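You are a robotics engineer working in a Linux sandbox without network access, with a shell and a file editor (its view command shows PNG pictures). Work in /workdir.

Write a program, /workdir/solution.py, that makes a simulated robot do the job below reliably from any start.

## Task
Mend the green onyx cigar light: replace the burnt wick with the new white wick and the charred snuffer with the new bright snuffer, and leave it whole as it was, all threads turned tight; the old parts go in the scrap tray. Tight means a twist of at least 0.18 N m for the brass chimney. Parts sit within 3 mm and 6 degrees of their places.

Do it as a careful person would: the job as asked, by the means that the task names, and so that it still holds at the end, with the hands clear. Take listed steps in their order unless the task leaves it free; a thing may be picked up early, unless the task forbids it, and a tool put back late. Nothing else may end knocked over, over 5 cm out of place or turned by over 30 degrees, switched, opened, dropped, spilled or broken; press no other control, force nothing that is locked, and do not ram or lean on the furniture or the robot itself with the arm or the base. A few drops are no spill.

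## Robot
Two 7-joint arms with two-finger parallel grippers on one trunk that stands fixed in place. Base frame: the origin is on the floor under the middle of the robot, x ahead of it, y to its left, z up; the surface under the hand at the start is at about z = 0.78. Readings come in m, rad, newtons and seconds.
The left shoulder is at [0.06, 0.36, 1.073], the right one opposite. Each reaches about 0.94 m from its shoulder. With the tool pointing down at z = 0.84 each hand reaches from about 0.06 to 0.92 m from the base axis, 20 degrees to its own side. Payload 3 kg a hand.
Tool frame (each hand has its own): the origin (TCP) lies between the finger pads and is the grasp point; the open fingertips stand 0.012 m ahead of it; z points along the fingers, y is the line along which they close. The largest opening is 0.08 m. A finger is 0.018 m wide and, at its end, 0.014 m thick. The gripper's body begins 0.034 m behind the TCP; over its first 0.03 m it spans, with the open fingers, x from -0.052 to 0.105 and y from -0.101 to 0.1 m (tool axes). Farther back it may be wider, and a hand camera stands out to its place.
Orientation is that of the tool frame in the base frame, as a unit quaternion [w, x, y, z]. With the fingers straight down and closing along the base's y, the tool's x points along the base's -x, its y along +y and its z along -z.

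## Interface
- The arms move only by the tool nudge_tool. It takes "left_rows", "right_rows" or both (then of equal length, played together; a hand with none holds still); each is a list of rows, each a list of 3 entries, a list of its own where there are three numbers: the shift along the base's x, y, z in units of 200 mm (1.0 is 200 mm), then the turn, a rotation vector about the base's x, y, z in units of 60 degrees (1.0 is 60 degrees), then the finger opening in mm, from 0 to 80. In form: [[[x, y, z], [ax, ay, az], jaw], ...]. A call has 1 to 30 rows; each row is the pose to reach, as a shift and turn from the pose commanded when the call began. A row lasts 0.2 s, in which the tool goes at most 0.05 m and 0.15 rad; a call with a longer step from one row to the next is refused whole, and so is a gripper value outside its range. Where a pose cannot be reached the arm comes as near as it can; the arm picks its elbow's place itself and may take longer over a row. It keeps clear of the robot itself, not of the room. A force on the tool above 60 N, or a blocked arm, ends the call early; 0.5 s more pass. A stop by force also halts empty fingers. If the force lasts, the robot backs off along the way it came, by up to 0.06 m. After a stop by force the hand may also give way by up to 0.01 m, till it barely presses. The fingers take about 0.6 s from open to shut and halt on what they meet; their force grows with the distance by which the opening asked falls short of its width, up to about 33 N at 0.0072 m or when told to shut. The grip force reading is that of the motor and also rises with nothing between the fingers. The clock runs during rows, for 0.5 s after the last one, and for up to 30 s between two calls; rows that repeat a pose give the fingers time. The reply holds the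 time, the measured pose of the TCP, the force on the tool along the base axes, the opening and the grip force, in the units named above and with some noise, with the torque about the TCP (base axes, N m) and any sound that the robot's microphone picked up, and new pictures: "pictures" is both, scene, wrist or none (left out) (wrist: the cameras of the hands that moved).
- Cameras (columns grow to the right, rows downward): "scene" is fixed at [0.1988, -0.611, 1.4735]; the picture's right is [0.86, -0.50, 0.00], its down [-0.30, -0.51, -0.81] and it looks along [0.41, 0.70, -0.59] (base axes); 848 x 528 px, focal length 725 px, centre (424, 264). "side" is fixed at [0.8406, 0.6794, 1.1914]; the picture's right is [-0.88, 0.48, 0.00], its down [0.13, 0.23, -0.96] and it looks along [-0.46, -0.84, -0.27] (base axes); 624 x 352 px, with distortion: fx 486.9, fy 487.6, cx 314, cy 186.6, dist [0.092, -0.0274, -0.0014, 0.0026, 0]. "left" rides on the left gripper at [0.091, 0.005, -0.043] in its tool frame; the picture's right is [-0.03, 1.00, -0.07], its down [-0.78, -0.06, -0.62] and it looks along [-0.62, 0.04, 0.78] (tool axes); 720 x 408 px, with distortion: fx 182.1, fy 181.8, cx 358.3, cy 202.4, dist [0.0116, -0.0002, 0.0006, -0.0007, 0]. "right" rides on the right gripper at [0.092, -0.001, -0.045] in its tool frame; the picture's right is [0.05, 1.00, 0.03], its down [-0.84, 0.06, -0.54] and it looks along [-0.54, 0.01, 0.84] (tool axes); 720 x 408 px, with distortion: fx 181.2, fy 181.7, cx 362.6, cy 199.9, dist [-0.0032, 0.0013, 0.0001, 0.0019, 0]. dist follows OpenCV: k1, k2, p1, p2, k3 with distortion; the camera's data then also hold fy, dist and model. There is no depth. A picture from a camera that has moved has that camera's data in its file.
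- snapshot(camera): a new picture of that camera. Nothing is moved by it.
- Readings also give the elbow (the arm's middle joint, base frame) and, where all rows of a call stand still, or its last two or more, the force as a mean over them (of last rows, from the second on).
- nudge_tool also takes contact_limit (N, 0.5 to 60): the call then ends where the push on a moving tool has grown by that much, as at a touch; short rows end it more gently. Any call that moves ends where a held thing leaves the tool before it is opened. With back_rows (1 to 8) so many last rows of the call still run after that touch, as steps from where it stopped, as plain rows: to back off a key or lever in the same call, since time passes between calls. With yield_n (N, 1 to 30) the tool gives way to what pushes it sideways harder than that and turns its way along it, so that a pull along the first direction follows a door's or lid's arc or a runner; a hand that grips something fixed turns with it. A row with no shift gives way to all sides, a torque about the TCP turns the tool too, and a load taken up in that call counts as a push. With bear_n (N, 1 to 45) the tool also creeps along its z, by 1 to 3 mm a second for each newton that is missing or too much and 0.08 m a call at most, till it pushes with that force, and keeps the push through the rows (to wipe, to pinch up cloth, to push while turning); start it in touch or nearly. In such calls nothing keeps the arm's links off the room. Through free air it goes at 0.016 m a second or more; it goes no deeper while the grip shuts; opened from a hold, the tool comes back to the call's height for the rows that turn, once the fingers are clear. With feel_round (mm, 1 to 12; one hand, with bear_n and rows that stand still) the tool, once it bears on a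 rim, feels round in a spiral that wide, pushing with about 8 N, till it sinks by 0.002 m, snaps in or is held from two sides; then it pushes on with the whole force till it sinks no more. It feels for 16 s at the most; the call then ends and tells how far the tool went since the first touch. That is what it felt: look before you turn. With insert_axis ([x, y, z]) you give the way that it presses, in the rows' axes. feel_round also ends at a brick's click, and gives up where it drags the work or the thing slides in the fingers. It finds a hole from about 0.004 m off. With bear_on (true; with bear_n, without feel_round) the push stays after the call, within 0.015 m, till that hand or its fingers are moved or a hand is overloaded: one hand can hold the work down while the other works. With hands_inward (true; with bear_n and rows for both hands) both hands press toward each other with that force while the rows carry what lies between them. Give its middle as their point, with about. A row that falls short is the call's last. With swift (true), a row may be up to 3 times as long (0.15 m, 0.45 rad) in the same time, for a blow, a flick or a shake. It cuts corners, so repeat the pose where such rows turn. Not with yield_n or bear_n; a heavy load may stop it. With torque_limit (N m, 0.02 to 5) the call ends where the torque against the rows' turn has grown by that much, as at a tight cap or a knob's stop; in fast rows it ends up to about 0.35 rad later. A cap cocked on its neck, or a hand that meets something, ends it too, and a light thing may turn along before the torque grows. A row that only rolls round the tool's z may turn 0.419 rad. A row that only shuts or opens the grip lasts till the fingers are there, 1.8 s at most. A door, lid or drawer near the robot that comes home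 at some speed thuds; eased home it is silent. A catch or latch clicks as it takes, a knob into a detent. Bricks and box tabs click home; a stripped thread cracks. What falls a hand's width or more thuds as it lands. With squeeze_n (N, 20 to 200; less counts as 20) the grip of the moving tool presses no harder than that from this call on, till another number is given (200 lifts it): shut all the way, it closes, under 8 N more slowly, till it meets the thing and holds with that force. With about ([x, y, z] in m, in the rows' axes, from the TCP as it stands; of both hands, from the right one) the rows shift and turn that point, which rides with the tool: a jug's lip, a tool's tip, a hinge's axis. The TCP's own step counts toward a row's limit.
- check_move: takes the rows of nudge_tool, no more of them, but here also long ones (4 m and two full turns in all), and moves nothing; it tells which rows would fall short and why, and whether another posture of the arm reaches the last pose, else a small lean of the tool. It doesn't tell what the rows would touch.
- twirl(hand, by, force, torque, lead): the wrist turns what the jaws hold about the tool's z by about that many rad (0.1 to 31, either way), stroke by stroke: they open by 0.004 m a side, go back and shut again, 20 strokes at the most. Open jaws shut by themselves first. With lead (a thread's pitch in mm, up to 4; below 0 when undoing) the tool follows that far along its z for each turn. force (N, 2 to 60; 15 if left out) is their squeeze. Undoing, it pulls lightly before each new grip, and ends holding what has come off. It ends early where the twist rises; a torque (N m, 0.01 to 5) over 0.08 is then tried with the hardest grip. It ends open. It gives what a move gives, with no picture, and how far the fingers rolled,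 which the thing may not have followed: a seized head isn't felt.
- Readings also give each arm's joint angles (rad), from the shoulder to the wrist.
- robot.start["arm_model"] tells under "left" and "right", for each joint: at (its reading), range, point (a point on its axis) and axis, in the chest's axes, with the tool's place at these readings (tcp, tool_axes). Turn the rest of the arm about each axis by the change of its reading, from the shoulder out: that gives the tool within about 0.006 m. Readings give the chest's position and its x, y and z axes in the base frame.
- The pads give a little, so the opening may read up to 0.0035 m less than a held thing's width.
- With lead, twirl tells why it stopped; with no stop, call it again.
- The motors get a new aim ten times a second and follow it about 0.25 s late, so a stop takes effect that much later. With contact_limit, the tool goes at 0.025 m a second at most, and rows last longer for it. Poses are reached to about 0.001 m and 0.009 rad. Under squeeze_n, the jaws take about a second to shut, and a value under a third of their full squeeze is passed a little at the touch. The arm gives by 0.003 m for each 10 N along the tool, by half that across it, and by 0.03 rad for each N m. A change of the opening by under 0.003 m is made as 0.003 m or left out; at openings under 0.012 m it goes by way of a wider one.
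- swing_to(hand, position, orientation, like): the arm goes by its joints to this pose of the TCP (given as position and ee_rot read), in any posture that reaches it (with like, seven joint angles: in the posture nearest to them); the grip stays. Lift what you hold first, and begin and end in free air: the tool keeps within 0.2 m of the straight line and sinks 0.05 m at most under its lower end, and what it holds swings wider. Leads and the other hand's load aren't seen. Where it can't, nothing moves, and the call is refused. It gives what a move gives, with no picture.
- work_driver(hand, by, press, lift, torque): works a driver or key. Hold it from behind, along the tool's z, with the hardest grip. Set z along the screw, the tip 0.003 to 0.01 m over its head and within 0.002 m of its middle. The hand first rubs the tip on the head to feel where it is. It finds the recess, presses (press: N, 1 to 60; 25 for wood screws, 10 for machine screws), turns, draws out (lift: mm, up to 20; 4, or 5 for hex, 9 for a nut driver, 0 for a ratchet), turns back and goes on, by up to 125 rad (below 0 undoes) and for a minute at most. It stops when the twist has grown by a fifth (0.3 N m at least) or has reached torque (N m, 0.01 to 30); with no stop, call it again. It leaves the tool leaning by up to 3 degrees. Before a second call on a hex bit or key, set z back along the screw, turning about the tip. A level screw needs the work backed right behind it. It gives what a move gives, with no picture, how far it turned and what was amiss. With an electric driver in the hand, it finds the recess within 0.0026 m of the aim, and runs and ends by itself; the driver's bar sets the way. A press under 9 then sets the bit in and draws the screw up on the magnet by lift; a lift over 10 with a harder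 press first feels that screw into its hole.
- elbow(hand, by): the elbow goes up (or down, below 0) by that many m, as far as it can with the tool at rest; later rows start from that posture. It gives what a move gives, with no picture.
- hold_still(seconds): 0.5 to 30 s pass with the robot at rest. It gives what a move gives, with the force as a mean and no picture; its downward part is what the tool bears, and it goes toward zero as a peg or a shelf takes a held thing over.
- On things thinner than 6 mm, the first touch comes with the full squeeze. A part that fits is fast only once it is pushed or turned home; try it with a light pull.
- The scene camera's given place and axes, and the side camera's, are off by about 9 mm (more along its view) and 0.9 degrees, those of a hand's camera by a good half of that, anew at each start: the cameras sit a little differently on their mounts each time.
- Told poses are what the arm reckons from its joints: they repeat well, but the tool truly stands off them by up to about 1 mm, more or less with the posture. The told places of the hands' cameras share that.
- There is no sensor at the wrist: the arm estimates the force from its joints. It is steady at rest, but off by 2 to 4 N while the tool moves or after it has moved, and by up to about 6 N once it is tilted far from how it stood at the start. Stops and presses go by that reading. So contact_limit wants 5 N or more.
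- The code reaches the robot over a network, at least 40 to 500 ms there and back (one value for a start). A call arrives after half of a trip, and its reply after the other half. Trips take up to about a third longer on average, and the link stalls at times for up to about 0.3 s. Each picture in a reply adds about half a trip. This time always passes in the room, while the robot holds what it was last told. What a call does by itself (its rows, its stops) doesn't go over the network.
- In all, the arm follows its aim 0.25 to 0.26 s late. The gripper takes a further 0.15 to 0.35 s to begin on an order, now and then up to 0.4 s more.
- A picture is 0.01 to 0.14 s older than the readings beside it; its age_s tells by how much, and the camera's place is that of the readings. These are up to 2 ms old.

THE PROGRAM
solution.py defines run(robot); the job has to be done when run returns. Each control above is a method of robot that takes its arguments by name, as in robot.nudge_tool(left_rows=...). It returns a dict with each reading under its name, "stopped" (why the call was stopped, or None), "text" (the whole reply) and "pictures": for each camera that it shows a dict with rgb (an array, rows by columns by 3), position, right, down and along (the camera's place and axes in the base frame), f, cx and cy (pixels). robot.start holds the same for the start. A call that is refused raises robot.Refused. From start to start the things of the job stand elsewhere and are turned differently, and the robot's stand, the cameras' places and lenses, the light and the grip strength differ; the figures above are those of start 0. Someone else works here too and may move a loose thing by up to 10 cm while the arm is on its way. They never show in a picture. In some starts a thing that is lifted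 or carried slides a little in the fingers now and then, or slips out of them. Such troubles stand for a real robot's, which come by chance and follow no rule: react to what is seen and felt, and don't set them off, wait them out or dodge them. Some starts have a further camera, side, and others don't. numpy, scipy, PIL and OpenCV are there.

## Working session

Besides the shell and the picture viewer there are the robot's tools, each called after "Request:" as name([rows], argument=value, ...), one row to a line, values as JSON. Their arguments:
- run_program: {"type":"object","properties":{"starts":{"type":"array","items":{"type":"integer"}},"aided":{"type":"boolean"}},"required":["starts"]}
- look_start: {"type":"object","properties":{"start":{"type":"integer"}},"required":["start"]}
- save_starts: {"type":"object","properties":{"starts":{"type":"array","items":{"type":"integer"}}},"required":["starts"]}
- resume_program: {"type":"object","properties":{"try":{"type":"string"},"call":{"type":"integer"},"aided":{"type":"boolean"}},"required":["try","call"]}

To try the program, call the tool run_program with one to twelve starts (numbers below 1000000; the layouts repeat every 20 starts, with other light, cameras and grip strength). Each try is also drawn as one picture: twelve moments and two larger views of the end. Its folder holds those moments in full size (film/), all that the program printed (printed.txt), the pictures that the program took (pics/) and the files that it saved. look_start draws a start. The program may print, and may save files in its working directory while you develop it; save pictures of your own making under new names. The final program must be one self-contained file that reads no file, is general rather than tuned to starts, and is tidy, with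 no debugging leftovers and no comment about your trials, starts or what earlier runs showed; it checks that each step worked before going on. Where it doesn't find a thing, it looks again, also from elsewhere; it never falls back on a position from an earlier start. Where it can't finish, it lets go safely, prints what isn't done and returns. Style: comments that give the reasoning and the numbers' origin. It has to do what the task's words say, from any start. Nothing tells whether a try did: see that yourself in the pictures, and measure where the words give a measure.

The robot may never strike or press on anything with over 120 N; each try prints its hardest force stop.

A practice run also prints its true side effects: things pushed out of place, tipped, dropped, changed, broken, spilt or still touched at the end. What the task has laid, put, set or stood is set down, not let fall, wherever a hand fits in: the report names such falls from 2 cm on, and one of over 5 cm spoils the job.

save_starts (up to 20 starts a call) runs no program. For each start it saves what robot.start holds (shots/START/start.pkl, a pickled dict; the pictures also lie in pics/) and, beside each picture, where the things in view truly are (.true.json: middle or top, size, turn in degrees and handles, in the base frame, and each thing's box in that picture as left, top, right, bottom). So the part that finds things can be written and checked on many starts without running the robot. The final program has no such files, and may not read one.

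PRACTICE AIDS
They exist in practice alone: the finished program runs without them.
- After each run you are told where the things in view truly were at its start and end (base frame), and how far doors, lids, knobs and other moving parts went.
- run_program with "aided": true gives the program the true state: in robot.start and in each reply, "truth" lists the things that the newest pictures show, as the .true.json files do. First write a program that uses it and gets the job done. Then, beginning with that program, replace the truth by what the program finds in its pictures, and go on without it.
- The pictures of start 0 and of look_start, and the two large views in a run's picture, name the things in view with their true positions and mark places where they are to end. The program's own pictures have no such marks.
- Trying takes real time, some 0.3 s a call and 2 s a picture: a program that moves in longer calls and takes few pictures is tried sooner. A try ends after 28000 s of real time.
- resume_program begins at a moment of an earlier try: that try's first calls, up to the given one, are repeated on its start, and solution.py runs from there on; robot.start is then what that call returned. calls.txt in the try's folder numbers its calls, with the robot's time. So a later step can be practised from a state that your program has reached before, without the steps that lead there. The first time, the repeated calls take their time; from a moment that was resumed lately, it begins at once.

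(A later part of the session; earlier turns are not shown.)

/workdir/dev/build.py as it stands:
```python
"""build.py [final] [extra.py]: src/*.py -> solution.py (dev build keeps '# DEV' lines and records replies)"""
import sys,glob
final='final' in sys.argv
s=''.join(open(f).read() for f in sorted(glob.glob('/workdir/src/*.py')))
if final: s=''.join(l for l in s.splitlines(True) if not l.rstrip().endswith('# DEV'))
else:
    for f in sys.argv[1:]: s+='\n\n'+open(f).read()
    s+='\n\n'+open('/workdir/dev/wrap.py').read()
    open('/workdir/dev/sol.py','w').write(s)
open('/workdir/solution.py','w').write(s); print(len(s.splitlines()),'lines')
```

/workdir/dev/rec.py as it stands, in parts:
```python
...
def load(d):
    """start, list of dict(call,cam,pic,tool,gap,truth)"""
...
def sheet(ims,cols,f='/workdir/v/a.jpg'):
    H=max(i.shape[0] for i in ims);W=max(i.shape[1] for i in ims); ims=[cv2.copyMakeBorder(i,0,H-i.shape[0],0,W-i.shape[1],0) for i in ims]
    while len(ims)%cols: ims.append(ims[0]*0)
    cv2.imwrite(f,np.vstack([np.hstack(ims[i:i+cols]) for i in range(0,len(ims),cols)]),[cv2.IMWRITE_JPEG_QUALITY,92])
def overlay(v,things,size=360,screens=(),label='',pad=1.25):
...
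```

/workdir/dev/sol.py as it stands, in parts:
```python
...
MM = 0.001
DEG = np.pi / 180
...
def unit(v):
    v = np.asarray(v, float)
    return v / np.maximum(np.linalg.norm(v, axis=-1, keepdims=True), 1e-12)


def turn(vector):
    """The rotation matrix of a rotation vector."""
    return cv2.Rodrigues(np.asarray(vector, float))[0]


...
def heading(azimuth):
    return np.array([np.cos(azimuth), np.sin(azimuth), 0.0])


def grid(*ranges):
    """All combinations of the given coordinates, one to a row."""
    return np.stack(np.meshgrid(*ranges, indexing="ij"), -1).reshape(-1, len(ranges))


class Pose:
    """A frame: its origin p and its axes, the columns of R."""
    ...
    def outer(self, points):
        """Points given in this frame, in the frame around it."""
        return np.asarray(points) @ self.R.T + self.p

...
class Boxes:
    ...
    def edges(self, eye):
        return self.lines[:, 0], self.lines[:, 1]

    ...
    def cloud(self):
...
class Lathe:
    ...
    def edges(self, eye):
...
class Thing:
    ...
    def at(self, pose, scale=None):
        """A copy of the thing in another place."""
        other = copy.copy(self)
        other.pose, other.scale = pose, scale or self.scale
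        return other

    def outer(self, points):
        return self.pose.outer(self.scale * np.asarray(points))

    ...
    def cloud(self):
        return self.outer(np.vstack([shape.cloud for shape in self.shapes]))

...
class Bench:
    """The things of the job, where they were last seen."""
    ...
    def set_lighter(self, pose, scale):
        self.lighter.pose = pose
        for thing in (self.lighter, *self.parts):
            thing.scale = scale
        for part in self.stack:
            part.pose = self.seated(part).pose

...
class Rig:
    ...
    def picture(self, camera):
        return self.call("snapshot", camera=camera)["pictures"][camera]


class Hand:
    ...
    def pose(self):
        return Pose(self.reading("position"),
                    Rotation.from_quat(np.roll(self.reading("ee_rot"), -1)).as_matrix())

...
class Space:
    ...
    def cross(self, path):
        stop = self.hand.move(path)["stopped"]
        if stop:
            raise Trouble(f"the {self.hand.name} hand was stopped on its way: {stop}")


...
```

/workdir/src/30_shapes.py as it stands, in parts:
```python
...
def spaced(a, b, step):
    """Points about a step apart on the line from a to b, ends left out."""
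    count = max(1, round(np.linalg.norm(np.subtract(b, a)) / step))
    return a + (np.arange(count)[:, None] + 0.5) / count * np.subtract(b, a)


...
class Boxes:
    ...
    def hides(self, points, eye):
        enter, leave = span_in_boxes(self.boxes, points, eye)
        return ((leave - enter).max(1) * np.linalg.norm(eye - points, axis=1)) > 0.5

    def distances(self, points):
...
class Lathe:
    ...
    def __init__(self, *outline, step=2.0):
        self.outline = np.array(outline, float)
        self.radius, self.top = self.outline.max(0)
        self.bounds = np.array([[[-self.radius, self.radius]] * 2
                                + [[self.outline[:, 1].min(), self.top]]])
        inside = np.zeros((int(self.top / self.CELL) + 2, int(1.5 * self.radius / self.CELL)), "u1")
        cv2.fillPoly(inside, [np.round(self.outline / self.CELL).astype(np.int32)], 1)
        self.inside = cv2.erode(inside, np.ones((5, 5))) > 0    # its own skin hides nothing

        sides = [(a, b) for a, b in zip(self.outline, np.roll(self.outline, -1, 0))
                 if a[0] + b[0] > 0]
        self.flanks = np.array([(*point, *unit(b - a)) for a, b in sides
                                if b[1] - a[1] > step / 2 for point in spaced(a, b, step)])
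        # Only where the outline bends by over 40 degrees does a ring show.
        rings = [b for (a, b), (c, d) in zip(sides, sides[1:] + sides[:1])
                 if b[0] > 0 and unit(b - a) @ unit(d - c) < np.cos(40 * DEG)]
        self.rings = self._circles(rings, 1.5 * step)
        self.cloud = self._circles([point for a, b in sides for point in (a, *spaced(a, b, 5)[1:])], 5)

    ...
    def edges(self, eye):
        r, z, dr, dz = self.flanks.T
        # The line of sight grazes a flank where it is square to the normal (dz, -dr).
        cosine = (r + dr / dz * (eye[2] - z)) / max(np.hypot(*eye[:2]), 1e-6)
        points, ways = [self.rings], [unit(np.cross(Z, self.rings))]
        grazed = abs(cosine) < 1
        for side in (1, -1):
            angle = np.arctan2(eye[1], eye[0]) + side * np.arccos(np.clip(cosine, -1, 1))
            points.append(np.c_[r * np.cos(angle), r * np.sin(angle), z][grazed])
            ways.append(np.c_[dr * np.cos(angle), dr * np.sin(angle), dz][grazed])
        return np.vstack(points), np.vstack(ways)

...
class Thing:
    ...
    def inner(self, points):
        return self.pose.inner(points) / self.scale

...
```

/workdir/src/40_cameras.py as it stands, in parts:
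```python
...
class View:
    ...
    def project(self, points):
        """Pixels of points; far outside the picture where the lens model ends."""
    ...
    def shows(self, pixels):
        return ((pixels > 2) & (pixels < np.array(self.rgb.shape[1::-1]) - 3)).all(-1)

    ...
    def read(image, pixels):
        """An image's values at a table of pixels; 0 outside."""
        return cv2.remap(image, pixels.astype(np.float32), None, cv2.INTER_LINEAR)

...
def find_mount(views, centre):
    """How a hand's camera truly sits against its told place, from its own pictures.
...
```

Request:
run_program(starts=[0,1,2,5,7,12,13,19], aided=true)

```text
start 0: the program ran to its end; ended at 77 s after 45 calls; force stops 0; side effects: none; picture: runs/016_start0/film.png
truly, at the start (base frame, m): white wick middle [0.594, -0.194, 0.8], turned 13.0 degrees; brass chimney middle [0.549, -0.019, 0.876], turned -91.0 degrees; bright snuffer middle [0.598, -0.135, 0.809], turned -81.0 degrees; charred snuffer middle [0.549, -0.019, 0.907], turned -91.0 degrees; scrap top [0.427, -0.009, 0.796], turned -168.0 degrees; cotton swab middle [0.678, -0.368, 0.867], turned 131.0 degrees; cotton swab middle [0.716, -0.358, 0.867], turned 131.0 degrees; cotton swab middle [0.663, -0.404, 0.867], turned 131.0 degrees; small screwdriver middle [0.736, -0.329, 0.851], turned -29.0 degrees; wooden tool block middle [0.697, -0.363, 0.802], turned -49.0 degrees; toothbrush middle [0.728, -0.251, 0.789], turned -26.0 degrees; yellow polishing cloth middle [0.75, 0.075, 0.781], its own corners [[0.657, 0.181, 0.781], [0.643, -0.013, 0.781], [0.837, -0.028, 0.781], [0.851, 0.166, 0.781]], 100% lying open; onyx cigar light body middle [0.549, -0.019, 0.835], turned -91.0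 degrees; felt polishing block middle [0.825, -0.102, 0.794], turned -41.0 degrees; glass soaking dish middle [0.896, -0.288, 0.803], turned -94.0 degrees; spirit bottle cap middle [0.991, -0.334, 0.905], turned -37.0 degrees
truly, at the end (base frame, m): white wick middle [0.594, -0.194, 0.8], turned 13.0 degrees; brass chimney middle [0.549, -0.019, 0.876], turned -91.0 degrees; bright snuffer middle [0.598, -0.135, 0.809], turned -81.0 degrees; charred snuffer middle [0.549, -0.019, 0.907], turned -91.0 degrees; scrap top [0.427, -0.009, 0.796], turned -168.0 degrees; cotton swab middle [0.663, -0.404, 0.867], turned 131.0 degrees; cotton swab middle [0.678, -0.368, 0.867], turned 131.0 degrees; cotton swab middle [0.716, -0.358, 0.867], turned 131.0 degrees
truly, parts that move: swab tin lid turns from 0 (shut) to 102 (open) degrees: -0 at the start, -0 to -0 on the way, -0 at the end

start 1: the program ran to its end; ended at 75 s after 45 calls; force stops 0; side effects: none; picture: runs/016_start1/film.png
truly, at the start (base frame, m): white wick middle [0.503, -0.042, 0.717], turned -135.0 degrees; brass chimney middle [0.626, 0.079, 0.785], turned -93.0 degrees; bright snuffer middle [0.523, -0.005, 0.725], turned 129.0 degrees; charred snuffer middle [0.626, 0.079, 0.813], turned -93.0 degrees; scrap top [0.614, 0.209, 0.713], turned 179.0 degrees; cotton swab middle [0.742, -0.204, 0.774], turned 122.0 degrees; cotton swab middle [0.725, -0.232, 0.774], turned 122.0 degrees; cotton swab middle [0.775, -0.2, 0.774], turned 122.0 degrees; small screwdriver middle [0.796, -0.178, 0.76], turned -38.0 degrees; scrap tray middle [0.614, 0.209, 0.718], turned 179.0 degrees; wooden tool block middle [0.759, -0.202, 0.718], turned -58.0 degrees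; onyx cigar light body middle [0.626, 0.079, 0.748], turned -93.0 degrees; toothbrush middle [0.81, -0.058, 0.707], turned -29.0 degrees; green job board middle [0.581, 0.081, 0.72], turned -93.0 degrees; yellow polishing cloth middle [0.787, 0.207, 0.7], its own corners [[0.691, 0.29, 0.7], [0.703, 0.116, 0.7], [0.878, 0.127, 0.7], [0.866, 0.301, 0.7]], 100% lying open
truly, at the end (base frame, m): white wick middle [0.503, -0.042, 0.717], turned -135.0 degrees; brass chimney middle [0.626, 0.079, 0.785], turned -93.0 degrees; bright snuffer middle [0.523, -0.005, 0.725], turned 129.0 degrees; charred snuffer middle [0.626, 0.079, 0.813], turned -93.0 degrees; scrap top [0.614, 0.209, 0.713], turned 179.0 degrees
truly, parts that move: swab tin lid turns from 0 (shut) to 102 (open) degrees: -0 at the start, -0 to -0 on the way, -0 at the end

start 2: the program ran to its end; ended at 81 s after 46 calls; force stops 0; side effects: none; picture: runs/016_start2/film.png
truly, at the start (base frame, m): white wick middle [0.702, -0.104, 0.769], turned -94.0 degrees; brass chimney middle [0.621, -0.13, 0.833], turned -97.0 degrees; bright snuffer middle [0.566, -0.272, 0.769], turned 86.0 degrees; charred snuffer middle [0.621, -0.13, 0.864], turned -97.0 degrees; scrap top [0.598, 0.001, 0.755], turned 121.0 degrees; cotton swab middle [0.64, -0.423, 0.822], turned 71.0 degrees; cotton swab middle [0.676, -0.419, 0.822], turned 71.0 degrees; cotton swab middle [0.702, -0.445, 0.822], turned 71.0 degrees; scrap tray middle [0.598, 0.001, 0.76], turned 121.0 degrees; green job board middle [0.573, -0.124, 0.763], turned -97.0 degrees; onyx cigar light body middle [0.621, -0.13, 0.794], turned -97.0 degrees; small screwdriver middle [0.736, -0.449, 0.807],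 turned -89.0 degrees; wooden tool block middle [0.689, -0.432, 0.76], turned -109.0 degrees; toothbrush middle [0.781, -0.334, 0.747], turned 14.0 degrees
truly, at the end (base frame, m): white wick middle [0.702, -0.104, 0.769], turned -94.0 degrees; brass chimney middle [0.621, -0.13, 0.833], turned -97.0 degrees; bright snuffer middle [0.566, -0.272, 0.769], turned 86.0 degrees; charred snuffer middle [0.621, -0.13, 0.864], turned -97.0 degrees; scrap top [0.598, 0.001, 0.755], turned 121.0 degrees; cotton swab middle [0.64, -0.423, 0.822], turned 71.0 degrees; cotton swab middle [0.676, -0.419, 0.822], turned 71.0 degrees
truly, parts that move: swab tin lid turns from 0 (shut) to 102 (open) degrees: -0 at the start, -0 to -0 on the way, -0 at the end

start 5: the program ran to its end; ended at 95 s after 50 calls; force stops 0; side effects: none; picture: runs/016_start5/film.png
truly, at the start (base frame, m): white wick middle [0.6, -0.07, 0.739], turned 17.0 degrees; brass chimney middle [0.665, -0.041, 0.809], turned -85.0 degrees; bright snuffer middle [0.651, -0.21, 0.748], turned 111.0 degrees; charred snuffer middle [0.665, -0.041, 0.838], turned -85.0 degrees; scrap top [0.614, 0.08, 0.736], turned 60.0 degrees; cotton swab middle [0.715, -0.38, 0.791], turned 141.0 degrees; cotton swab middle [0.722, -0.35, 0.791], turned 141.0 degrees; cotton swab middle [0.75, -0.337, 0.791], turned 141.0 degrees; small screwdriver middle [0.762, -0.311, 0.778], turned -19.0 degrees; scrap tray middle [0.614, 0.08, 0.74], turned 60.0 degrees; wooden tool block middle [0.736, -0.343, 0.738], turned -39.0 degrees; onyx cigar light body middle [0.665, -0.041, 0.772], turned -85.0 degrees; green job board middle [0.619, -0.045, 0.743], turned -85.0 degrees; yellow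 polishing cloth middle [0.836, 0.075, 0.722], its own corners [[0.745, 0.166, 0.722], [0.744, -0.01, 0.722], [0.921, -0.013, 0.722], [0.922, 0.163, 0.722]], 100% lying open; toothbrush middle [0.827, -0.252, 0.729], turned 1.0 degrees
truly, at the end (base frame, m): white wick middle [0.6, -0.07, 0.739], turned 17.0 degrees; brass chimney middle [0.665, -0.041, 0.809], turned -85.0 degrees; bright snuffer middle [0.651, -0.21, 0.748], turned 111.0 degrees; charred snuffer middle [0.665, -0.041, 0.838], turned -85.0 degrees; scrap top [0.614, 0.08, 0.736], turned 60.0 degrees
truly, parts that move: swab tin lid turns from 0 (shut) to 102 (open) degrees: -0 at the start, -0 to -0 on the way, -0 at the end

start 7: the program ran to its end; ended at 85 s after 46 calls; force stops 0; side effects: none; picture: runs/016_start7/film.png
truly, at the start (base frame, m): white wick middle [0.567, -0.102, 0.719], turned -72.0 degrees; brass chimney middle [0.5, -0.056, 0.775], turned -88.0 degrees; bright snuffer middle [0.544, -0.222, 0.718], turned -119.0 degrees; charred snuffer middle [0.5, -0.056, 0.802], turned -88.0 degrees; scrap top [0.474, 0.062, 0.707], turned 79.0 degrees; cotton swab middle [0.602, -0.389, 0.767], turned 129.0 degrees; cotton swab middle [0.616, -0.359, 0.767], turned 129.0 degrees; cotton swab middle [0.649, -0.352, 0.767], turned 129.0 degrees; small screwdriver middle [0.667, -0.328, 0.754], turned -31.0 degrees; wooden tool block middle [0.632, -0.355, 0.712], turned -51.0 degrees; scrap tray middle [0.474, 0.062, 0.711], turned 79.0 degrees; toothbrush middle [0.681, -0.219, 0.701], turned 5.0 degrees; yellow polishing cloth middle [0.678, 0.063, 0.694], its own corners [[0.587, 0.149, 0.694], [0.591, -0.023, 0.694], [0.764, -0.02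, 0.694], [0.76, 0.152, 0.694]], 100% lying open; onyx cigar light body middle [0.5, -0.056, 0.74], turned -88.0 degrees; glass spirit pot middle [0.765, -0.312, 0.708], turned -131.0 degrees; green job board middle [0.458, -0.058, 0.714], turned -88.0 degrees
truly, at the end (base frame, m): white wick middle [0.567, -0.102, 0.719], turned -72.0 degrees; brass chimney middle [0.5, -0.056, 0.775], turned -88.0 degrees; bright snuffer middle [0.544, -0.222, 0.718], turned -119.0 degrees; charred snuffer middle [0.5, -0.056, 0.802], turned -88.0 degrees; scrap top [0.474, 0.062, 0.707], turned 79.0 degrees; cotton swab middle [0.602, -0.389, 0.767], turned 129.0 degrees; cotton swab middle [0.616, -0.359, 0.767], turned 129.0 degrees
truly, parts that move: swab tin lid turns from 0 (shut) to 102 (open) degrees: -0 at the start, -0 to -0 on the way, -0 at the end

start 12: the program ran to its end; ended at 90 s after 45 calls; force stops 0; side effects: none; picture: runs/016_start12/film.png
truly, at the start (base frame, m): white wick middle [0.517, -0.222, 0.81], turned -162.0 degrees; brass chimney middle [0.664, -0.053, 0.886], turned -97.0 degrees; bright snuffer middle [0.558, -0.297, 0.802], turned 109.0 degrees; charred snuffer middle [0.664, -0.053, 0.917], turned -97.0 degrees; scrap top [0.657, 0.066, 0.806], turned 104.0 degrees; cotton swab middle [0.69, -0.44, 0.869], turned 88.0 degrees; cotton swab middle [0.722, -0.426, 0.869], turned 88.0 degrees; cotton swab middle [0.753, -0.443, 0.869], turned 88.0 degrees; small screwdriver middle [0.785, -0.436, 0.855], turned -72.0 degrees; wooden tool block middle [0.737, -0.434, 0.81], turned -92.0 degrees; toothbrush middle [0.798, -0.337, 0.798], turned -5.0 degrees; scrap tray middle [0.657, 0.066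, 0.811], turned 104.0 degrees; onyx cigar light body middle [0.664, -0.053, 0.845], turned -97.0 degrees; green job board middle [0.614, -0.047, 0.814], turned -97.0 degrees
truly, at the end (base frame, m): white wick middle [0.517, -0.222, 0.81], turned -162.0 degrees; brass chimney middle [0.664, -0.053, 0.886], turned -97.0 degrees; bright snuffer middle [0.558, -0.297, 0.802], turned 109.0 degrees; charred snuffer middle [0.664, -0.053, 0.917], turned -97.0 degrees; scrap top [0.657, 0.066, 0.806], turned 104.0 degrees; cotton swab middle [0.69, -0.44, 0.869], turned 88.0 degrees
truly, parts that move: swab tin lid turns from 0 (shut) to 102 (open) degrees: -0 at the start, -0 to -0 on the way, -0 at the end

start 13: the program ran to its end; ended at 78 s after 45 calls; force stops 0; side effects: none; picture: runs/016_start13/film.png
truly, at the start (base frame, m): white wick middle [0.477, -0.248, 0.72], turned -91.0 degrees; brass chimney middle [0.604, -0.189, 0.786], turned -93.0 degrees; bright snuffer middle [0.521, -0.228, 0.729], turned -17.0 degrees; charred snuffer middle [0.604, -0.189, 0.814], turned -93.0 degrees; scrap top [0.596, -0.087, 0.717], turned 77.0 degrees; scrap tray middle [0.596, -0.087, 0.721], turned 77.0 degrees; onyx cigar light body middle [0.604, -0.189, 0.751], turned -93.0 degrees; green job board middle [0.561, -0.187, 0.724], turned -93.0 degrees; cotton swab middle [0.668, -0.499, 0.78], turned 126.0 degrees; cotton swab middle [0.653, -0.529, 0.78], turned 126.0 degrees; cotton swab middle [0.702, -0.493, 0.78], turned 126.0 degrees; small screwdriver middle [0.722, -0.469, 0.765], turned -34.0 degrees; yellow polishing cloth middle [0.781, -0.092, 0.704], its own corners [[0.702, 0.005, 0.704], [0.683, -0.166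, 0.704], [0.855, -0.186, 0.704], [0.874, -0.015, 0.704]], 100% lying open; wooden tool block middle [0.685, -0.496, 0.722], turned -54.0 degrees; toothbrush middle [0.737, -0.402, 0.71], turned 15.0 degrees
truly, at the end (base frame, m): white wick middle [0.477, -0.248, 0.72], turned -91.0 degrees; brass chimney middle [0.604, -0.189, 0.786], turned -93.0 degrees; bright snuffer middle [0.521, -0.228, 0.729], turned -17.0 degrees; charred snuffer middle [0.604, -0.189, 0.814], turned -93.0 degrees; scrap top [0.596, -0.087, 0.717], turned 77.0 degrees

start 19: the program ran to its end; ended at 83 s after 46 calls; force stops 0; side effects: none; picture: runs/016_start19/film.png
truly, at the start (base frame, m): white wick middle [0.438, -0.05, 0.838], turned -105.0 degrees; brass chimney middle [0.615, 0.067, 0.903], turned -87.0 degrees; bright snuffer middle [0.49, 0.031, 0.838], turned 27.0 degrees; charred snuffer middle [0.615, 0.067, 0.934], turned -87.0 degrees; scrap top [0.561, 0.204, 0.824], turned 112.0 degrees; cotton swab middle [0.78, -0.28, 0.896], turned 112.0 degrees; cotton swab middle [0.754, -0.31, 0.896], turned 112.0 degrees; cotton swab middle [0.818, -0.283, 0.896], turned 112.0 degrees; toothbrush middle [0.763, -0.192, 0.817], turned 29.0 degrees; small screwdriver middle [0.847, -0.262, 0.88], turned -48.0 degrees; wooden tool block middle [0.799, -0.282, 0.83], turned -68.0 degrees; scrap tray middle [0.561, 0.204, 0.829], turned 112.0 degrees; onyx cigar light body middle [0.615, 0.067, 0.863], turned -87.0 degrees; green job board middle [0.566, 0.064, 0.832], turned -87.0 degrees; glass spirit pot middle [0.95, -0.214, 0.826], turned -53.0 degrees; yellow polishing cloth middle [0.781, 0.205, 0.809], its own corners [[0.666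, 0.294, 0.81], [0.69, 0.096, 0.81], [0.89, 0.119, 0.81], [0.866, 0.317, 0.81]], 100% lying open
truly, at the end (base frame, m): white wick middle [0.438, -0.05, 0.838], turned -105.0 degrees; brass chimney middle [0.615, 0.067, 0.903], turned -87.0 degrees; bright snuffer middle [0.49, 0.031, 0.838], turned 27.0 degrees; charred snuffer middle [0.615, 0.067, 0.934], turned -87.0 degrees; scrap top [0.561, 0.204, 0.824], turned 112.0 degrees; scrap tray middle [0.561, 0.204, 0.829], turned 112.0 degrees
truly, parts that move: swab tin lid turns from 0 (shut) to 102 (open) degrees: -0 at the start, -0 to -0 on the way, -0 at the end
```

```bash
cd /workdir; grep -h mount runs/016_*/log.txt | cut -c1-90; cat > src/45_fitting.py <<'E'


# ------------------------------------------------- fitting shapes to edges

def seen_edges(things, view, screens):
    """The things' edges that a view shows: points, pixels and normals in the picture."""
    points, ways = map(np.vstack, zip(*[
        thing.edges(view.pose.p, [*view.screens, *screens, *(t for t in things if t is not thing)])
        for thing in things]))
    pixels = view.project(points)
    normals = unit(view.project(points + 1e-4 * ways) - pixels)[:, ::-1] * (1, -1)
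    shown = view.shows(pixels)
    return points[shown], pixels[shown], normals[shown]


def doubled(normals):
    return np.stack([normals[:, 0] ** 2 - normals[:, 1] ** 2, 2 * normals.prod(1)], -1)


def match(things, views, screens=()):
    """How well the views bear the things' edges out: about 0 by chance, 1 at best."""
    total = count = 0
    for view in views:
        _, pixels, normals = seen_edges(things, view, screens)
        if len(pixels):
            total += (view.read(view.bearings, pixels[None])[0] * doubled(normals)).sum()
            count += len(pixels)
    return float(total / (count + 10))      # a few edges prove little


def nearest_edges(view, pixels, normals, window):
    """How far along each normal the picture has an edge, and how sure that is (0 to 1)."""
    offsets = np.arange(-np.ceil(2.5 * window), np.ceil(2.5 * window) + 0.1, 0.5)
    xx, yy, xy = cv2.split(view.read(view.gradients, pixels[:, None]
                                     + offsets[:, None] * normals[:, None]))
    cosine, sine = doubled(normals).T[..., None]
    strength = cv2.blur((xx - yy) * cosine + 2 * xy * sine - 0.4 * (xx + yy), (3, 1))
    before, here, after = strength[:, :-2], strength[:, 1:-1], strength[:, 2:]
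    peaks = (here > before) & (here >= after) & (here > 0)
    found = offsets[1:-1] + 0.25 * (after - before) / np.where(peaks, 2 * here - before - after, np.inf)
    weights = peaks * here / (abs(here) + view.grain ** 2) * np.exp(-0.5 * (found / window) ** 2)
    total = weights.sum(1)
    return (weights * found).sum(1) / (total + 1e-9), total / (total + 0.4)


def fit(things, views, screens, reach, shift, rotation=(0, 0, 0), growth=0.0):
    """Copies of the things, moved as one till their edges lie on those in the views.

    Edges are first sought within reach (m), then ever more narrowly. shift (m),
    rotation (rad) and growth say how far each is expected to be off; 0 holds it.
    """
    spread = np.array([*np.broadcast_to(shift, 3), *rotation, growth])
    moved = np.zeros(7)
    for stage in range(9):
        centre = np.vstack([thing.cloud() for thing in things]).mean(0)
        matrix, vector = np.eye(7), -moved
        for view in views:
            points, pixels, normals = seen_edges(things, view, screens)
            if not len(points):
                continue
            # Pixels that each edge moves for a shift of its point along x, y and z.
            slopes = ((view.project(points[:, None] + 1e-4 * np.eye(3)) - pixels[:, None])
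                      * normals[:, None]).sum(2).clip(-1, 1) / 1e-4
            pixels_per_m = np.median(np.linalg.norm(slopes, axis=1))
            noise = np.hypot(0.7, 0.3 * MM * pixels_per_m)      # of the picture and of the shape
            window = max(noise, reach * 0.65 ** stage * pixels_per_m)
            offsets, sure = nearest_edges(view, pixels, normals, window)
            arms = points - centre
            rows = np.c_[slopes, np.cross(arms, slopes), (arms * slopes).sum(1)] * spread
            weighted = rows.T * sure / (4 * noise ** 2)     # some 4 neighbours err alike
            matrix, vector = matrix + weighted @ rows, vector + weighted @ offsets
        step = np.linalg.solve(matrix, vector)
        moved = moved + step
        step = step * spread
        R, gain = turn(step[3:6]), 1 + step[6]
        things = [thing.at(Pose(centre + step[:3] + gain * R @ (thing.pose.p - centre),
                                R @ thing.pose.R), gain * thing.scale) for thing in things]
    return things
E
python3 dev/build.py && cat >> dev/rec.py <<'E'
import os
def survey(d):
    """calibrated survey views of an x_survey run + truth bench"""
    st,S=load(d); T=S[-1]['truth']; b=Bench(); o=T['onyx cigar light body']; g=T['green job board']; s=max(g['size'])/403
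    b.set_lighter(Pose([*o['centre'][:2],o['foot_top_z'][0]],turn((o['yaw']+90)*DEG*Z)),s); b.board.pose=Pose([*g['centre'][:2],o['foot_top_z'][0]],b.lighter.pose.R); b.board.scale=s
    f=f'/workdir/runs/{d}/mount.pkl'
    if not os.path.exists(f):
        M={k:find_mount([view(x) for x in S[i:i+6]],b.board.pose.p-.011*Z) for k,i in(('left',2),('right',8))}; pickle.dump({k:(m.p,m.R) for k,m in M.items()},open(f,'wb'))
    M={k:Pose(*m) for k,m in pickle.load(open(f,'rb')).items()}
    return b,[view(x,M[x['cam']]) for x in S[2:]],S[2:]
RUNS=[f'016_start{i}' for i in(0,1,2,5,7,12,13,19)]
E
cat > /tmp/t.py <<'E'
from rec import *
ims=[]
for d in RUNS:
    b,V,S=survey(d); out=[]
    for W in(V[:6],V[6:12],V[16:]):
        t=time.time(); th=[b.lighter,b.chimney,b.old_snuffer]; r=fit(th,W,[],.002,.01,(0,0,.1),.05)
        out+=[(r[0].outer(70*Z)-b.lighter.outer(70*Z))/MM,round(r[0].scale/b.lighter.scale,3),round(match(r,W),2)]
    bd=fit([b.board],V[6:12],r,.003,.01,(0,0,.1),.05)[0]
    print(d,*out,'B',(bd.pose.p-b.board.pose.p)/MM,round(bd.scale/b.board.scale,3),round(V[7].grain,2))
    if d in RUNS[1:3]: ims+=[overlay(v,r,700) for v in V[16:]]
sheet(ims,2)
E
PYTHONPATH=dev python3 /tmp/t.py | grep -v mount
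```

```text
[18] mount 910 660 [ 2.02  5.55 -7.77] [-0.53 -0.18 -0.48] 0.85
[32] mount 1366 1056 [ 2.99  6.06 -1.18] [ 0.31  0.14 -0.44] 0.81
[18] mount 1323 1001 [-0.47 -2.32  2.99] [-0.41  0.19  0.04] 0.93
[32] mount 1812 1303 [-2.06  2.79 -4.3 ] [-0.45  0.08 -0.19] 0.68
[18] mount 2299 1944 [-0.16 -5.54 -4.69] [-0.49 -0.35  0.55] 0.46
[32] mount 2367 1875 [-0.99 -1.62  1.89] [ 0.49 -0.06  0.05] 0.54
[18] mount 2784 2281 [ 7.27 -1.57  3.36] [-0.36 -0.44  0.37] 0.50
[32] mount 1199 846 [ 0.23 -3.22  7.15] [0.14 0.68 0.28] 1.07
[18] mount 2386 1787 [-2.13 -0.02  1.17] [-0.08  0.17 -0.31] 0.70
[32] mount 1653 1277 [ 2.76 -2.84 -3.77] [-0.52 -0.27  0.1 ] 0.67
[18] mount 2774 2309 [-1.12 -2.9  -6.91] [ 0.17 -0.01  0.46] 0.60
[32] mount 1680 1270 [-2.24  3.23 -4.73] [ 0.33 -0.16  0.03] 0.83
[18] mount 2312 1989 [3.52 3.03 7.06] [ 0.42 -0.2  -0.19] 0.65
[32] mount 2331 1932 [-1.59 -4.24 -6.66] [-0.36  0.39  0.12] 0.59
[18] mount 2671 2288 [ 1.06 -1.07 -5.49] [-0.15 -0.26  0.1 ] 0.57
[32] mount 1712 1377 [0.06 4.03 4.07] [-0.31 -0.28 -0.15] 0.54
917 linesTraceback (most recent call last):
  File "/tmp/t.py", line 1, in <module>
    from rec import *
  File "/workdir/dev/rec.py", line 2, in <module>
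    from sol import *
  File "/workdir/dev/sol.py", line 5, in <module>
    import cv2
ModuleNotFoundError: No module named 'cv2'
```

View /workdir/v/a.jpg

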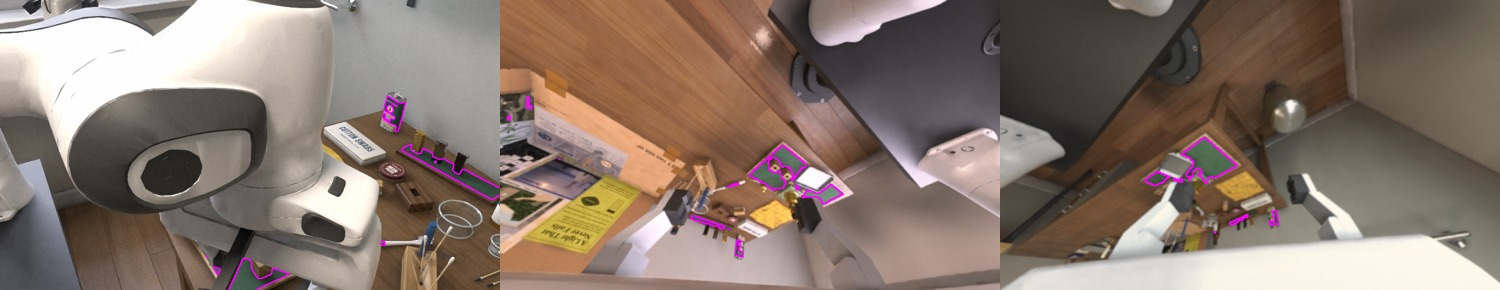

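```bash
cd /workdir && cat > dev/py <<'E'
#!/bin/bash
# run a script from stdin or file with rec.* imported
cd /workdir; PYTHONPATH=/workdir/dev:$PYTHONPATH OMP_NUM_THREADS=1 OPENBLAS_NUM_THREADS=1 python3 "$@"
E
chmod +x dev/py; dev/py /tmp/t.py | grep -v mount
```

```text
016_start0 [0. 0. 0.] 1.0 0.0 [0. 0. 0.] 1.0 0.0 [0. 0. 0.] 1.0 0.0 B [ 0. -0.  0.] 1.0 0.26
016_start1 [-1.03  0.63  0.7 ] 1.001 0.59 [0. 0. 0.] 1.0 0.0 [0. 0. 0.] 1.0 0.0 B [0. 0. 0.] 1.0 0.39
016_start2 [0. 0. 0.] 1.0 0.0 [0. 0. 0.] 1.0 0.0 [0. 0. 0.] 1.0 0.0 B [0. 0. 0.] 1.0 0.34
016_start5 [0. 0. 0.] 1.0 0.0 [0. 0. 0.] 1.0 0.0 [0. 0. 0.] 1.0 0.0 B [0. 0. 0.] 1.0 0.28
016_start7 [0. 0. 0.] 1.0 0.0 [0. 0. 0.] 1.0 0.0 [0. 0. 0.] 1.0 0.0 B [0. 0. 0.] 1.0 0.24
016_start12 [0. 0. 0.] 1.0 0.0 [0. 0. 0.] 1.0 0.0 [0. 0. 0.] 1.0 0.0 B [0. 0. 0.] 1.0 0.27
016_start13 [ 0.61 -0.23 -0.47] 1.004 0.63 [1.18 0.23 0.52] 1.019 0.53 [ 0.64 -0.14 -0.17] 1.003 0.57 B [ 0.7   0.34 -2.17] 1.004 0.39
016_start19 [0. 0. 0.] 1.0 0.0 [0. 0. 0.] 1.0 0.0 [0. 0. 0.] 1.0 0.0 B [0. 0. 0.] 1.0 0.32
```

View /workdir/v/a.jpg

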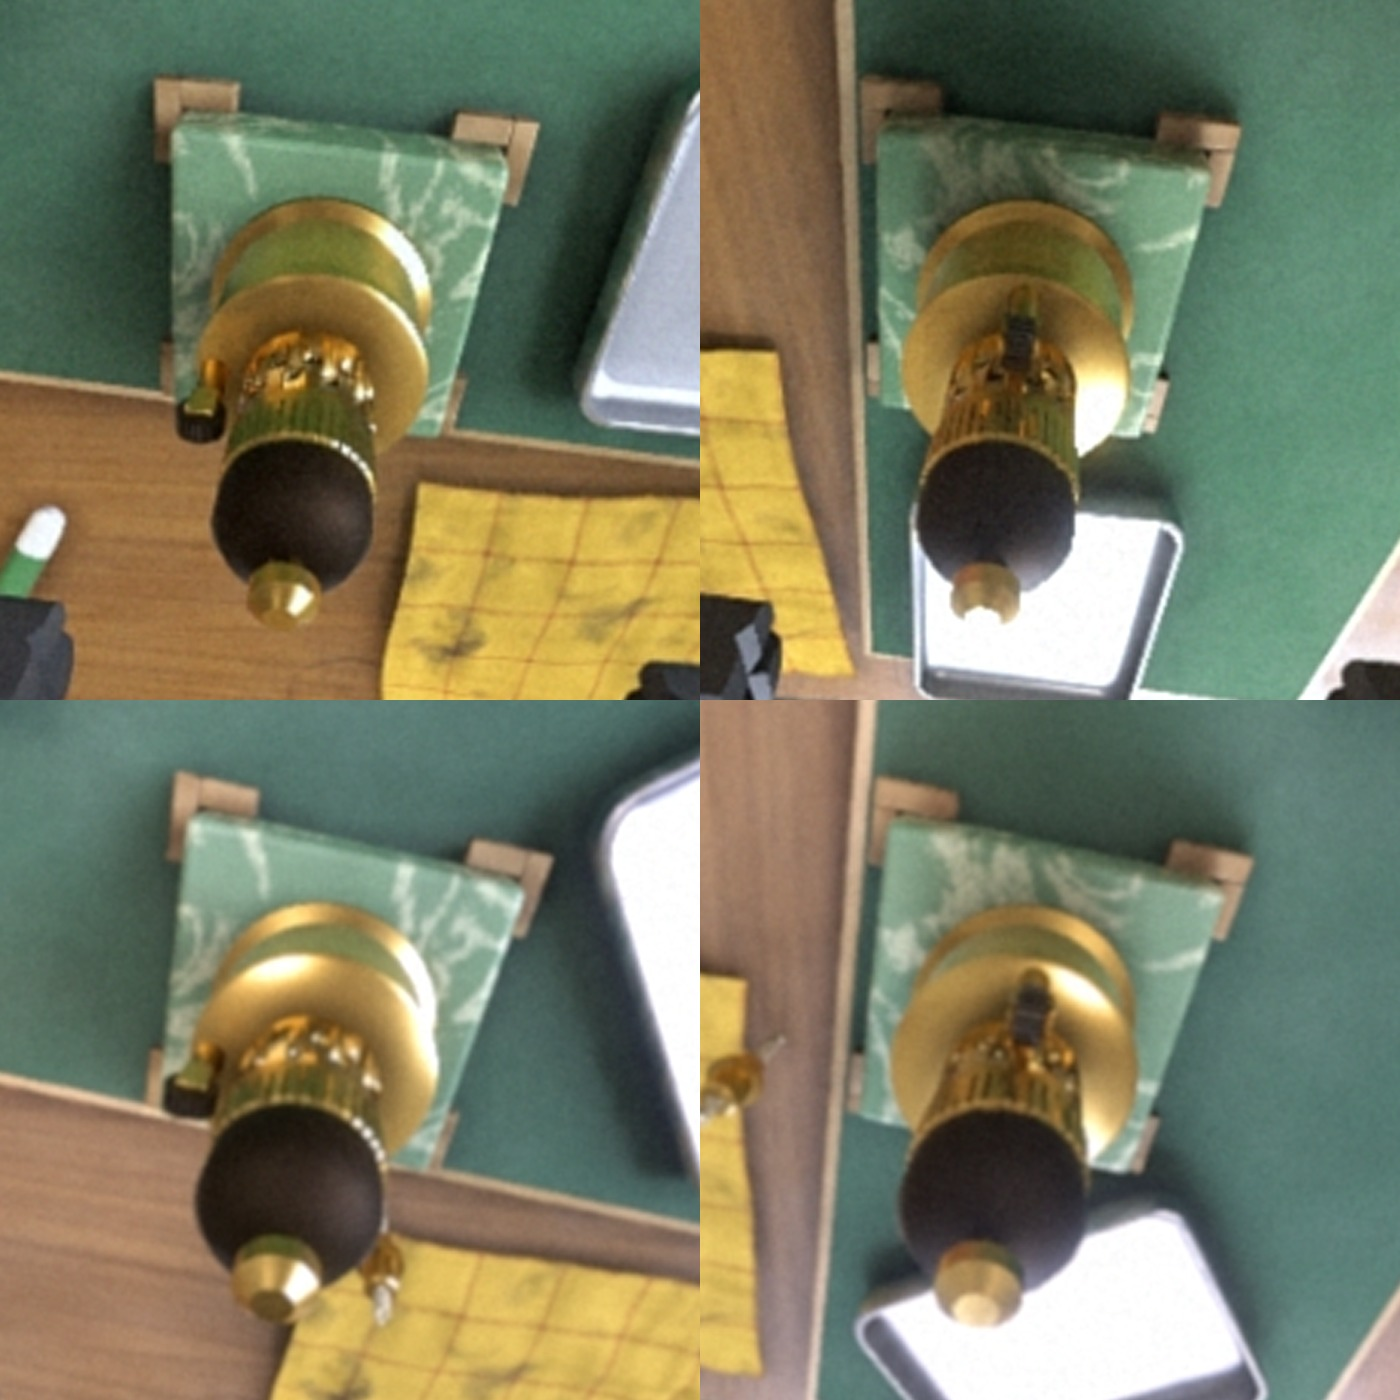

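```bash
cd /workdir && python3 - <<'E'
s=open('src/30_shapes.py').read()
s=s.replace("        return ((leave - enter).max(1) * np.linalg.norm(eye - points, axis=1)) > 0.5\n","""        inside = np.where(leave < 1, leave - enter, 0)      # a camera looks out of its own box
        return inside.max(1) * np.linalg.norm(eye - points, axis=1) > 0.5
""")
open('src/30_shapes.py','w').write(s)
E
python3 dev/build.py; sed -i 's/if d in RUNS\[1:3\]/if d in RUNS[2:3]/' /tmp/t.py; dev/py /tmp/t.py
```

```text
918 lines
016_start0 [-0.29  0.32  1.42] 1.009 0.61 [0.34 0.08 1.03] 1.007 0.67 [-0.03  0.    0.26] 1.004 0.69 B [ 1.1   0.13 -0.99] 1.004 0.26
016_start1 [-1.03  0.63  0.7 ] 1.001 0.59 [-0.81  0.01 -0.18] 1.005 0.59 [-0.45 -0.48 -0.29] 1.002 0.61 B [-0.79  0.28 -2.24] 1.007 0.39
016_start2 [0.22 0.27 0.46] 1.0 0.63 [-0.09  0.29  0.26] 1.004 0.65 [-0.24  0.32 -1.12] 0.999 0.66 B [-0.11 -1.68  0.15] 1.004 0.34
016_start5 [-0.48 -0.12  1.06] 0.997 0.65 [ 0.11  0.22 -0.08] 1.015 0.65 [-0.13 -0.36 -0.21] 1.015 0.67 B [-0.22  0.44 -2.64] 1.013 0.28
016_start7 [-0.01 -0.2  -0.02] 0.992 0.67 [-0.19  0.28 -0.33] 1.003 0.65 [-0.72  0.56 -0.5 ] 1.003 0.64 B [-0.86  0.93 -1.81] 1.003 0.24
016_start12 [0.18 0.37 1.61] 1.003 0.64 [-0.48  0.19  0.16] 1.005 0.68 [-0.61 -0.16  0.11] 1.001 0.67 B [-0.15 -0.18 -1.03] 1.004 0.27
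016_start13 [ 0.61 -0.23 -0.47] 1.004 0.63 [1.18 0.23 0.52] 1.019 0.53 [ 0.64 -0.14 -0.17] 1.003 0.57 B [ 0.7   0.34 -2.17] 1.004 0.39
016_start19 [ 0.47 -0.34  1.23] 0.999 0.62 [-0.1  -0.28  2.1 ] 1.0 0.61 [0.11 0.16 0.7 ] 0.987 0.66 B [ 0.06  0.11 -0.48] 0.995 0.32
```

View /workdir/v/a.jpg

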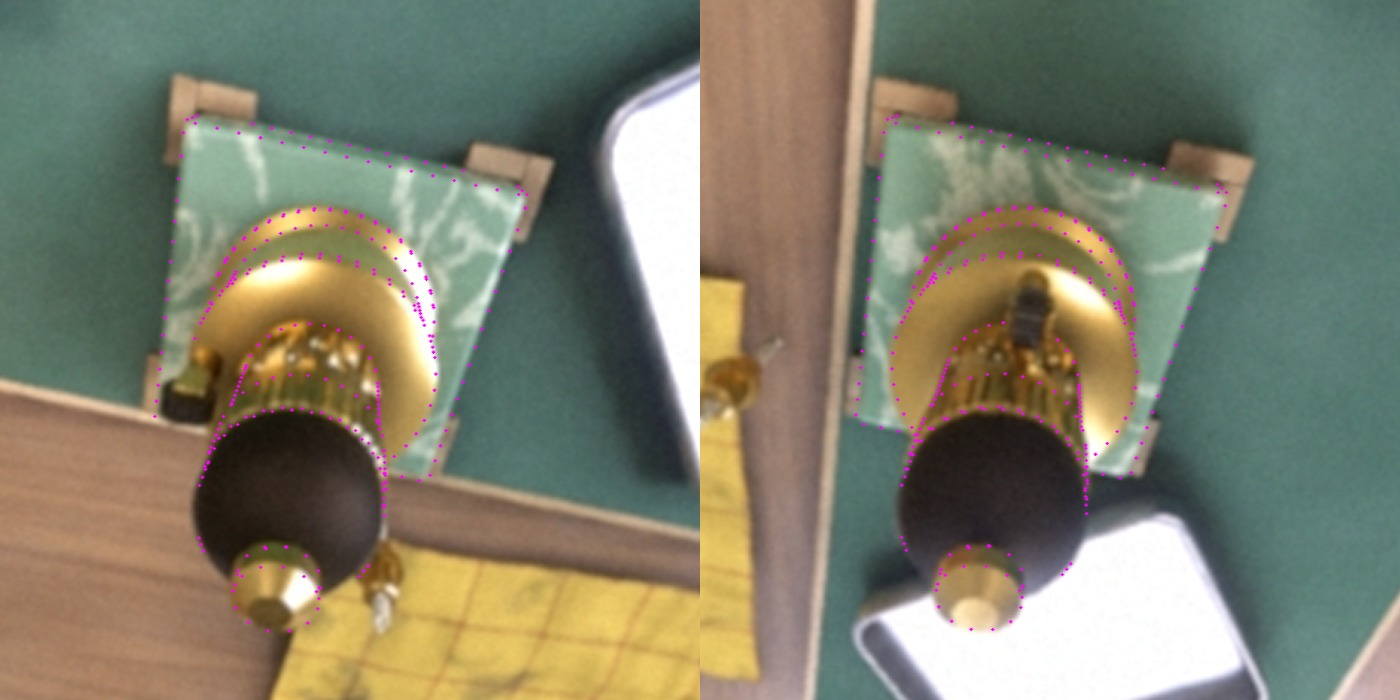

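```bash
cd /workdir && python3 - <<'E'
s=open('src/30_shapes.py').read()
a=s.index("        # Only where the outline bends"); b=s.index("        grazed = abs(cosine) < 1")
s=s[:a]+'''        # Points round each corner, with the normals of the two faces that meet there.
        self.rings = np.array([
            [b[0] * out + b[1] * Z] + [dz * out - dr * Z for dr, dz in (unit(b - a), unit(d - c))]
            for (a, b), (c, d) in zip(sides, sides[1:] + sides[:1]) if b[0] > 0
            for out in self._round(b[0], step)])
        self.cloud = np.array([r * out + z * Z for a, b in sides
                               for r, z in (a, *spaced(a, b, 5)[1:]) for out in self._round(r, 5)])

    @staticmethod
    def _round(radius, step):
        """Directions to points a step apart on a circle."""
        count = int(2 * np.pi * radius / step) + 1
        return [heading(2 * np.pi * i / count) for i in range(count)]

    def edges(self, eye):
        # A corner shows where it is sharp (over 40 degrees) or where the outline runs along it.
        ring, before, after = self.rings.transpose(1, 0, 2)
        facing = sum(((eye - ring) * normal).sum(1) > 0 for normal in (before, after))
        ring = ring[(facing == 1) | (facing == 2) & ((before * after).sum(1) < np.cos(40 * DEG))]
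        points, ways = [ring], [unit(np.cross(Z, ring))]
        # The line of sight grazes a flank where it is square to the normal (dz, -dr).
        r, z, dr, dz = self.flanks.T
        cosine = (r + dr / dz * (eye[2] - z)) / max(np.hypot(*eye[:2]), 1e-6)
'''+s[b:]
open('src/30_shapes.py','w').write(s)
E
python3 dev/build.py; cat >> dev/rec.py <<'E'
def gridim(im,x0,y0,k,step=10,lab=2):
    """rows = first coord from x0, cols = second from y0, k px per mm"""
    im=np.ascontiguousarray(im.clip(0,255).astype('u1')); o=im.copy()
    for i in range(int(np.ceil(x0/step)),int((x0+im.shape[0]/k)/step)+1):
        r=int(round((i*step-x0)*k)); cv2.line(o,(0,r),(im.shape[1],r),(255,255,255),1)
    for i in range(int(np.ceil(y0/step)),int((y0+im.shape[1]/k)/step)+1):
        r=int(round((i*step-y0)*k)); cv2.line(o,(r,0),(r,im.shape[0]),(255,255,255),1)
    im=cv2.addWeighted(im,.8,o,.2,0)
    for i in range(-400,400,step*lab):
        cv2.putText(im,str(i),(0,int((i-x0)*k)+4),0,.38,(0,0,255)); cv2.putText(im,str(i),(int((i-y0)*k)-10,10),0,.38,(0,0,255))
    return im
E
dev/py - <<'E'
from rec import *
A={k:[] for k in 'abcde'}
def G(x0,x1,y0,y1,z,k): xs=np.arange(x0,x1,1/k); return grid(xs,np.arange(y0,y1,1/k),[z]).reshape(len(xs),-1,3)
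for d in RUNS:
    b,V,S=survey(d); t=S[0]['truth']['scrap']; tr=S[-1]['truth'].get('scrap tray',{}); s=b.board.scale/MM
    print(d,round(s,3),np.array(t['size'])/s*1000,np.array(tr.get('size',0))/s*1000,(np.array(tr.get('foot_top_z',0))-b.board.pose.p[2])/s*1000,b.board.inner(b.lighter.pose.p))
    tray=b.tray.at(Pose([*t['top'][:2],b.board.pose.p[2]],turn(t['yaw']*DEG*Z)),b.board.scale)
    for v in V[:12]:
        for k,P in(('a',b.board.outer(G(-110,20,-210,-50,34.5,4))),('b',b.board.outer(G(50,115,-215,-140,0,8))),('c',tray.outer(G(-55,55,-70,70,17,4.6))),('d',b.lighter.outer(G(-62,62,-62,62,9,4)))):
            p=v.project(P)
            if v.shows(p).all(): A[k].append(v.read(v.rgb,p)[...,::-1])
sheet([gridim(np.median(A[k],0),*a) for k,a in(('a',(-110,-210,4)),('b',(50,-215,8,5)),('c',(-55,-70,4.6)),('d',(-62,-62,4)))],2)
E
```

```text
925 lines
016_start0 1.047 [ 89.77 119.37] [ 95.5  125.1   17.19] [ 0.   17.19] [48.71 -0.1   0.  ]
016_start1 0.933 [ 90.03 118.97] [ 96.46 124.33  17.15] [ 0.   17.15] [48.28  0.38  0.  ]
016_start2 1.015 [ 90.65 119.22] [ 95.58 125.14  17.74] [ 0.   16.75] [47.66 -0.1   0.  ]
016_start5 0.963 [ 90.36 118.41] [ 95.56 124.64  17.66] [ 0.   17.66] [47.96 -0.03  0.  ]
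016_start7 0.891 [ 89.81 118.99] [ 95.42 124.6   16.84] [ 0.   16.84] [47.2  0.6  0. ]
016_start12 1.04 [ 90.41 119.26] [ 96.18 125.04  17.31] [ 0.   17.31] [48.44  0.13  0.  ]
016_start13 0.908 [ 90.29 118.92] [ 95.8  124.42  17.62] [ 0.   16.52] [47.4   0.28  0.  ]
016_start19 1.032 [ 90.09 119.16] [ 95.91 124.97  17.44] [ 0.   16.47] [47.56  0.42  0.  ]
```

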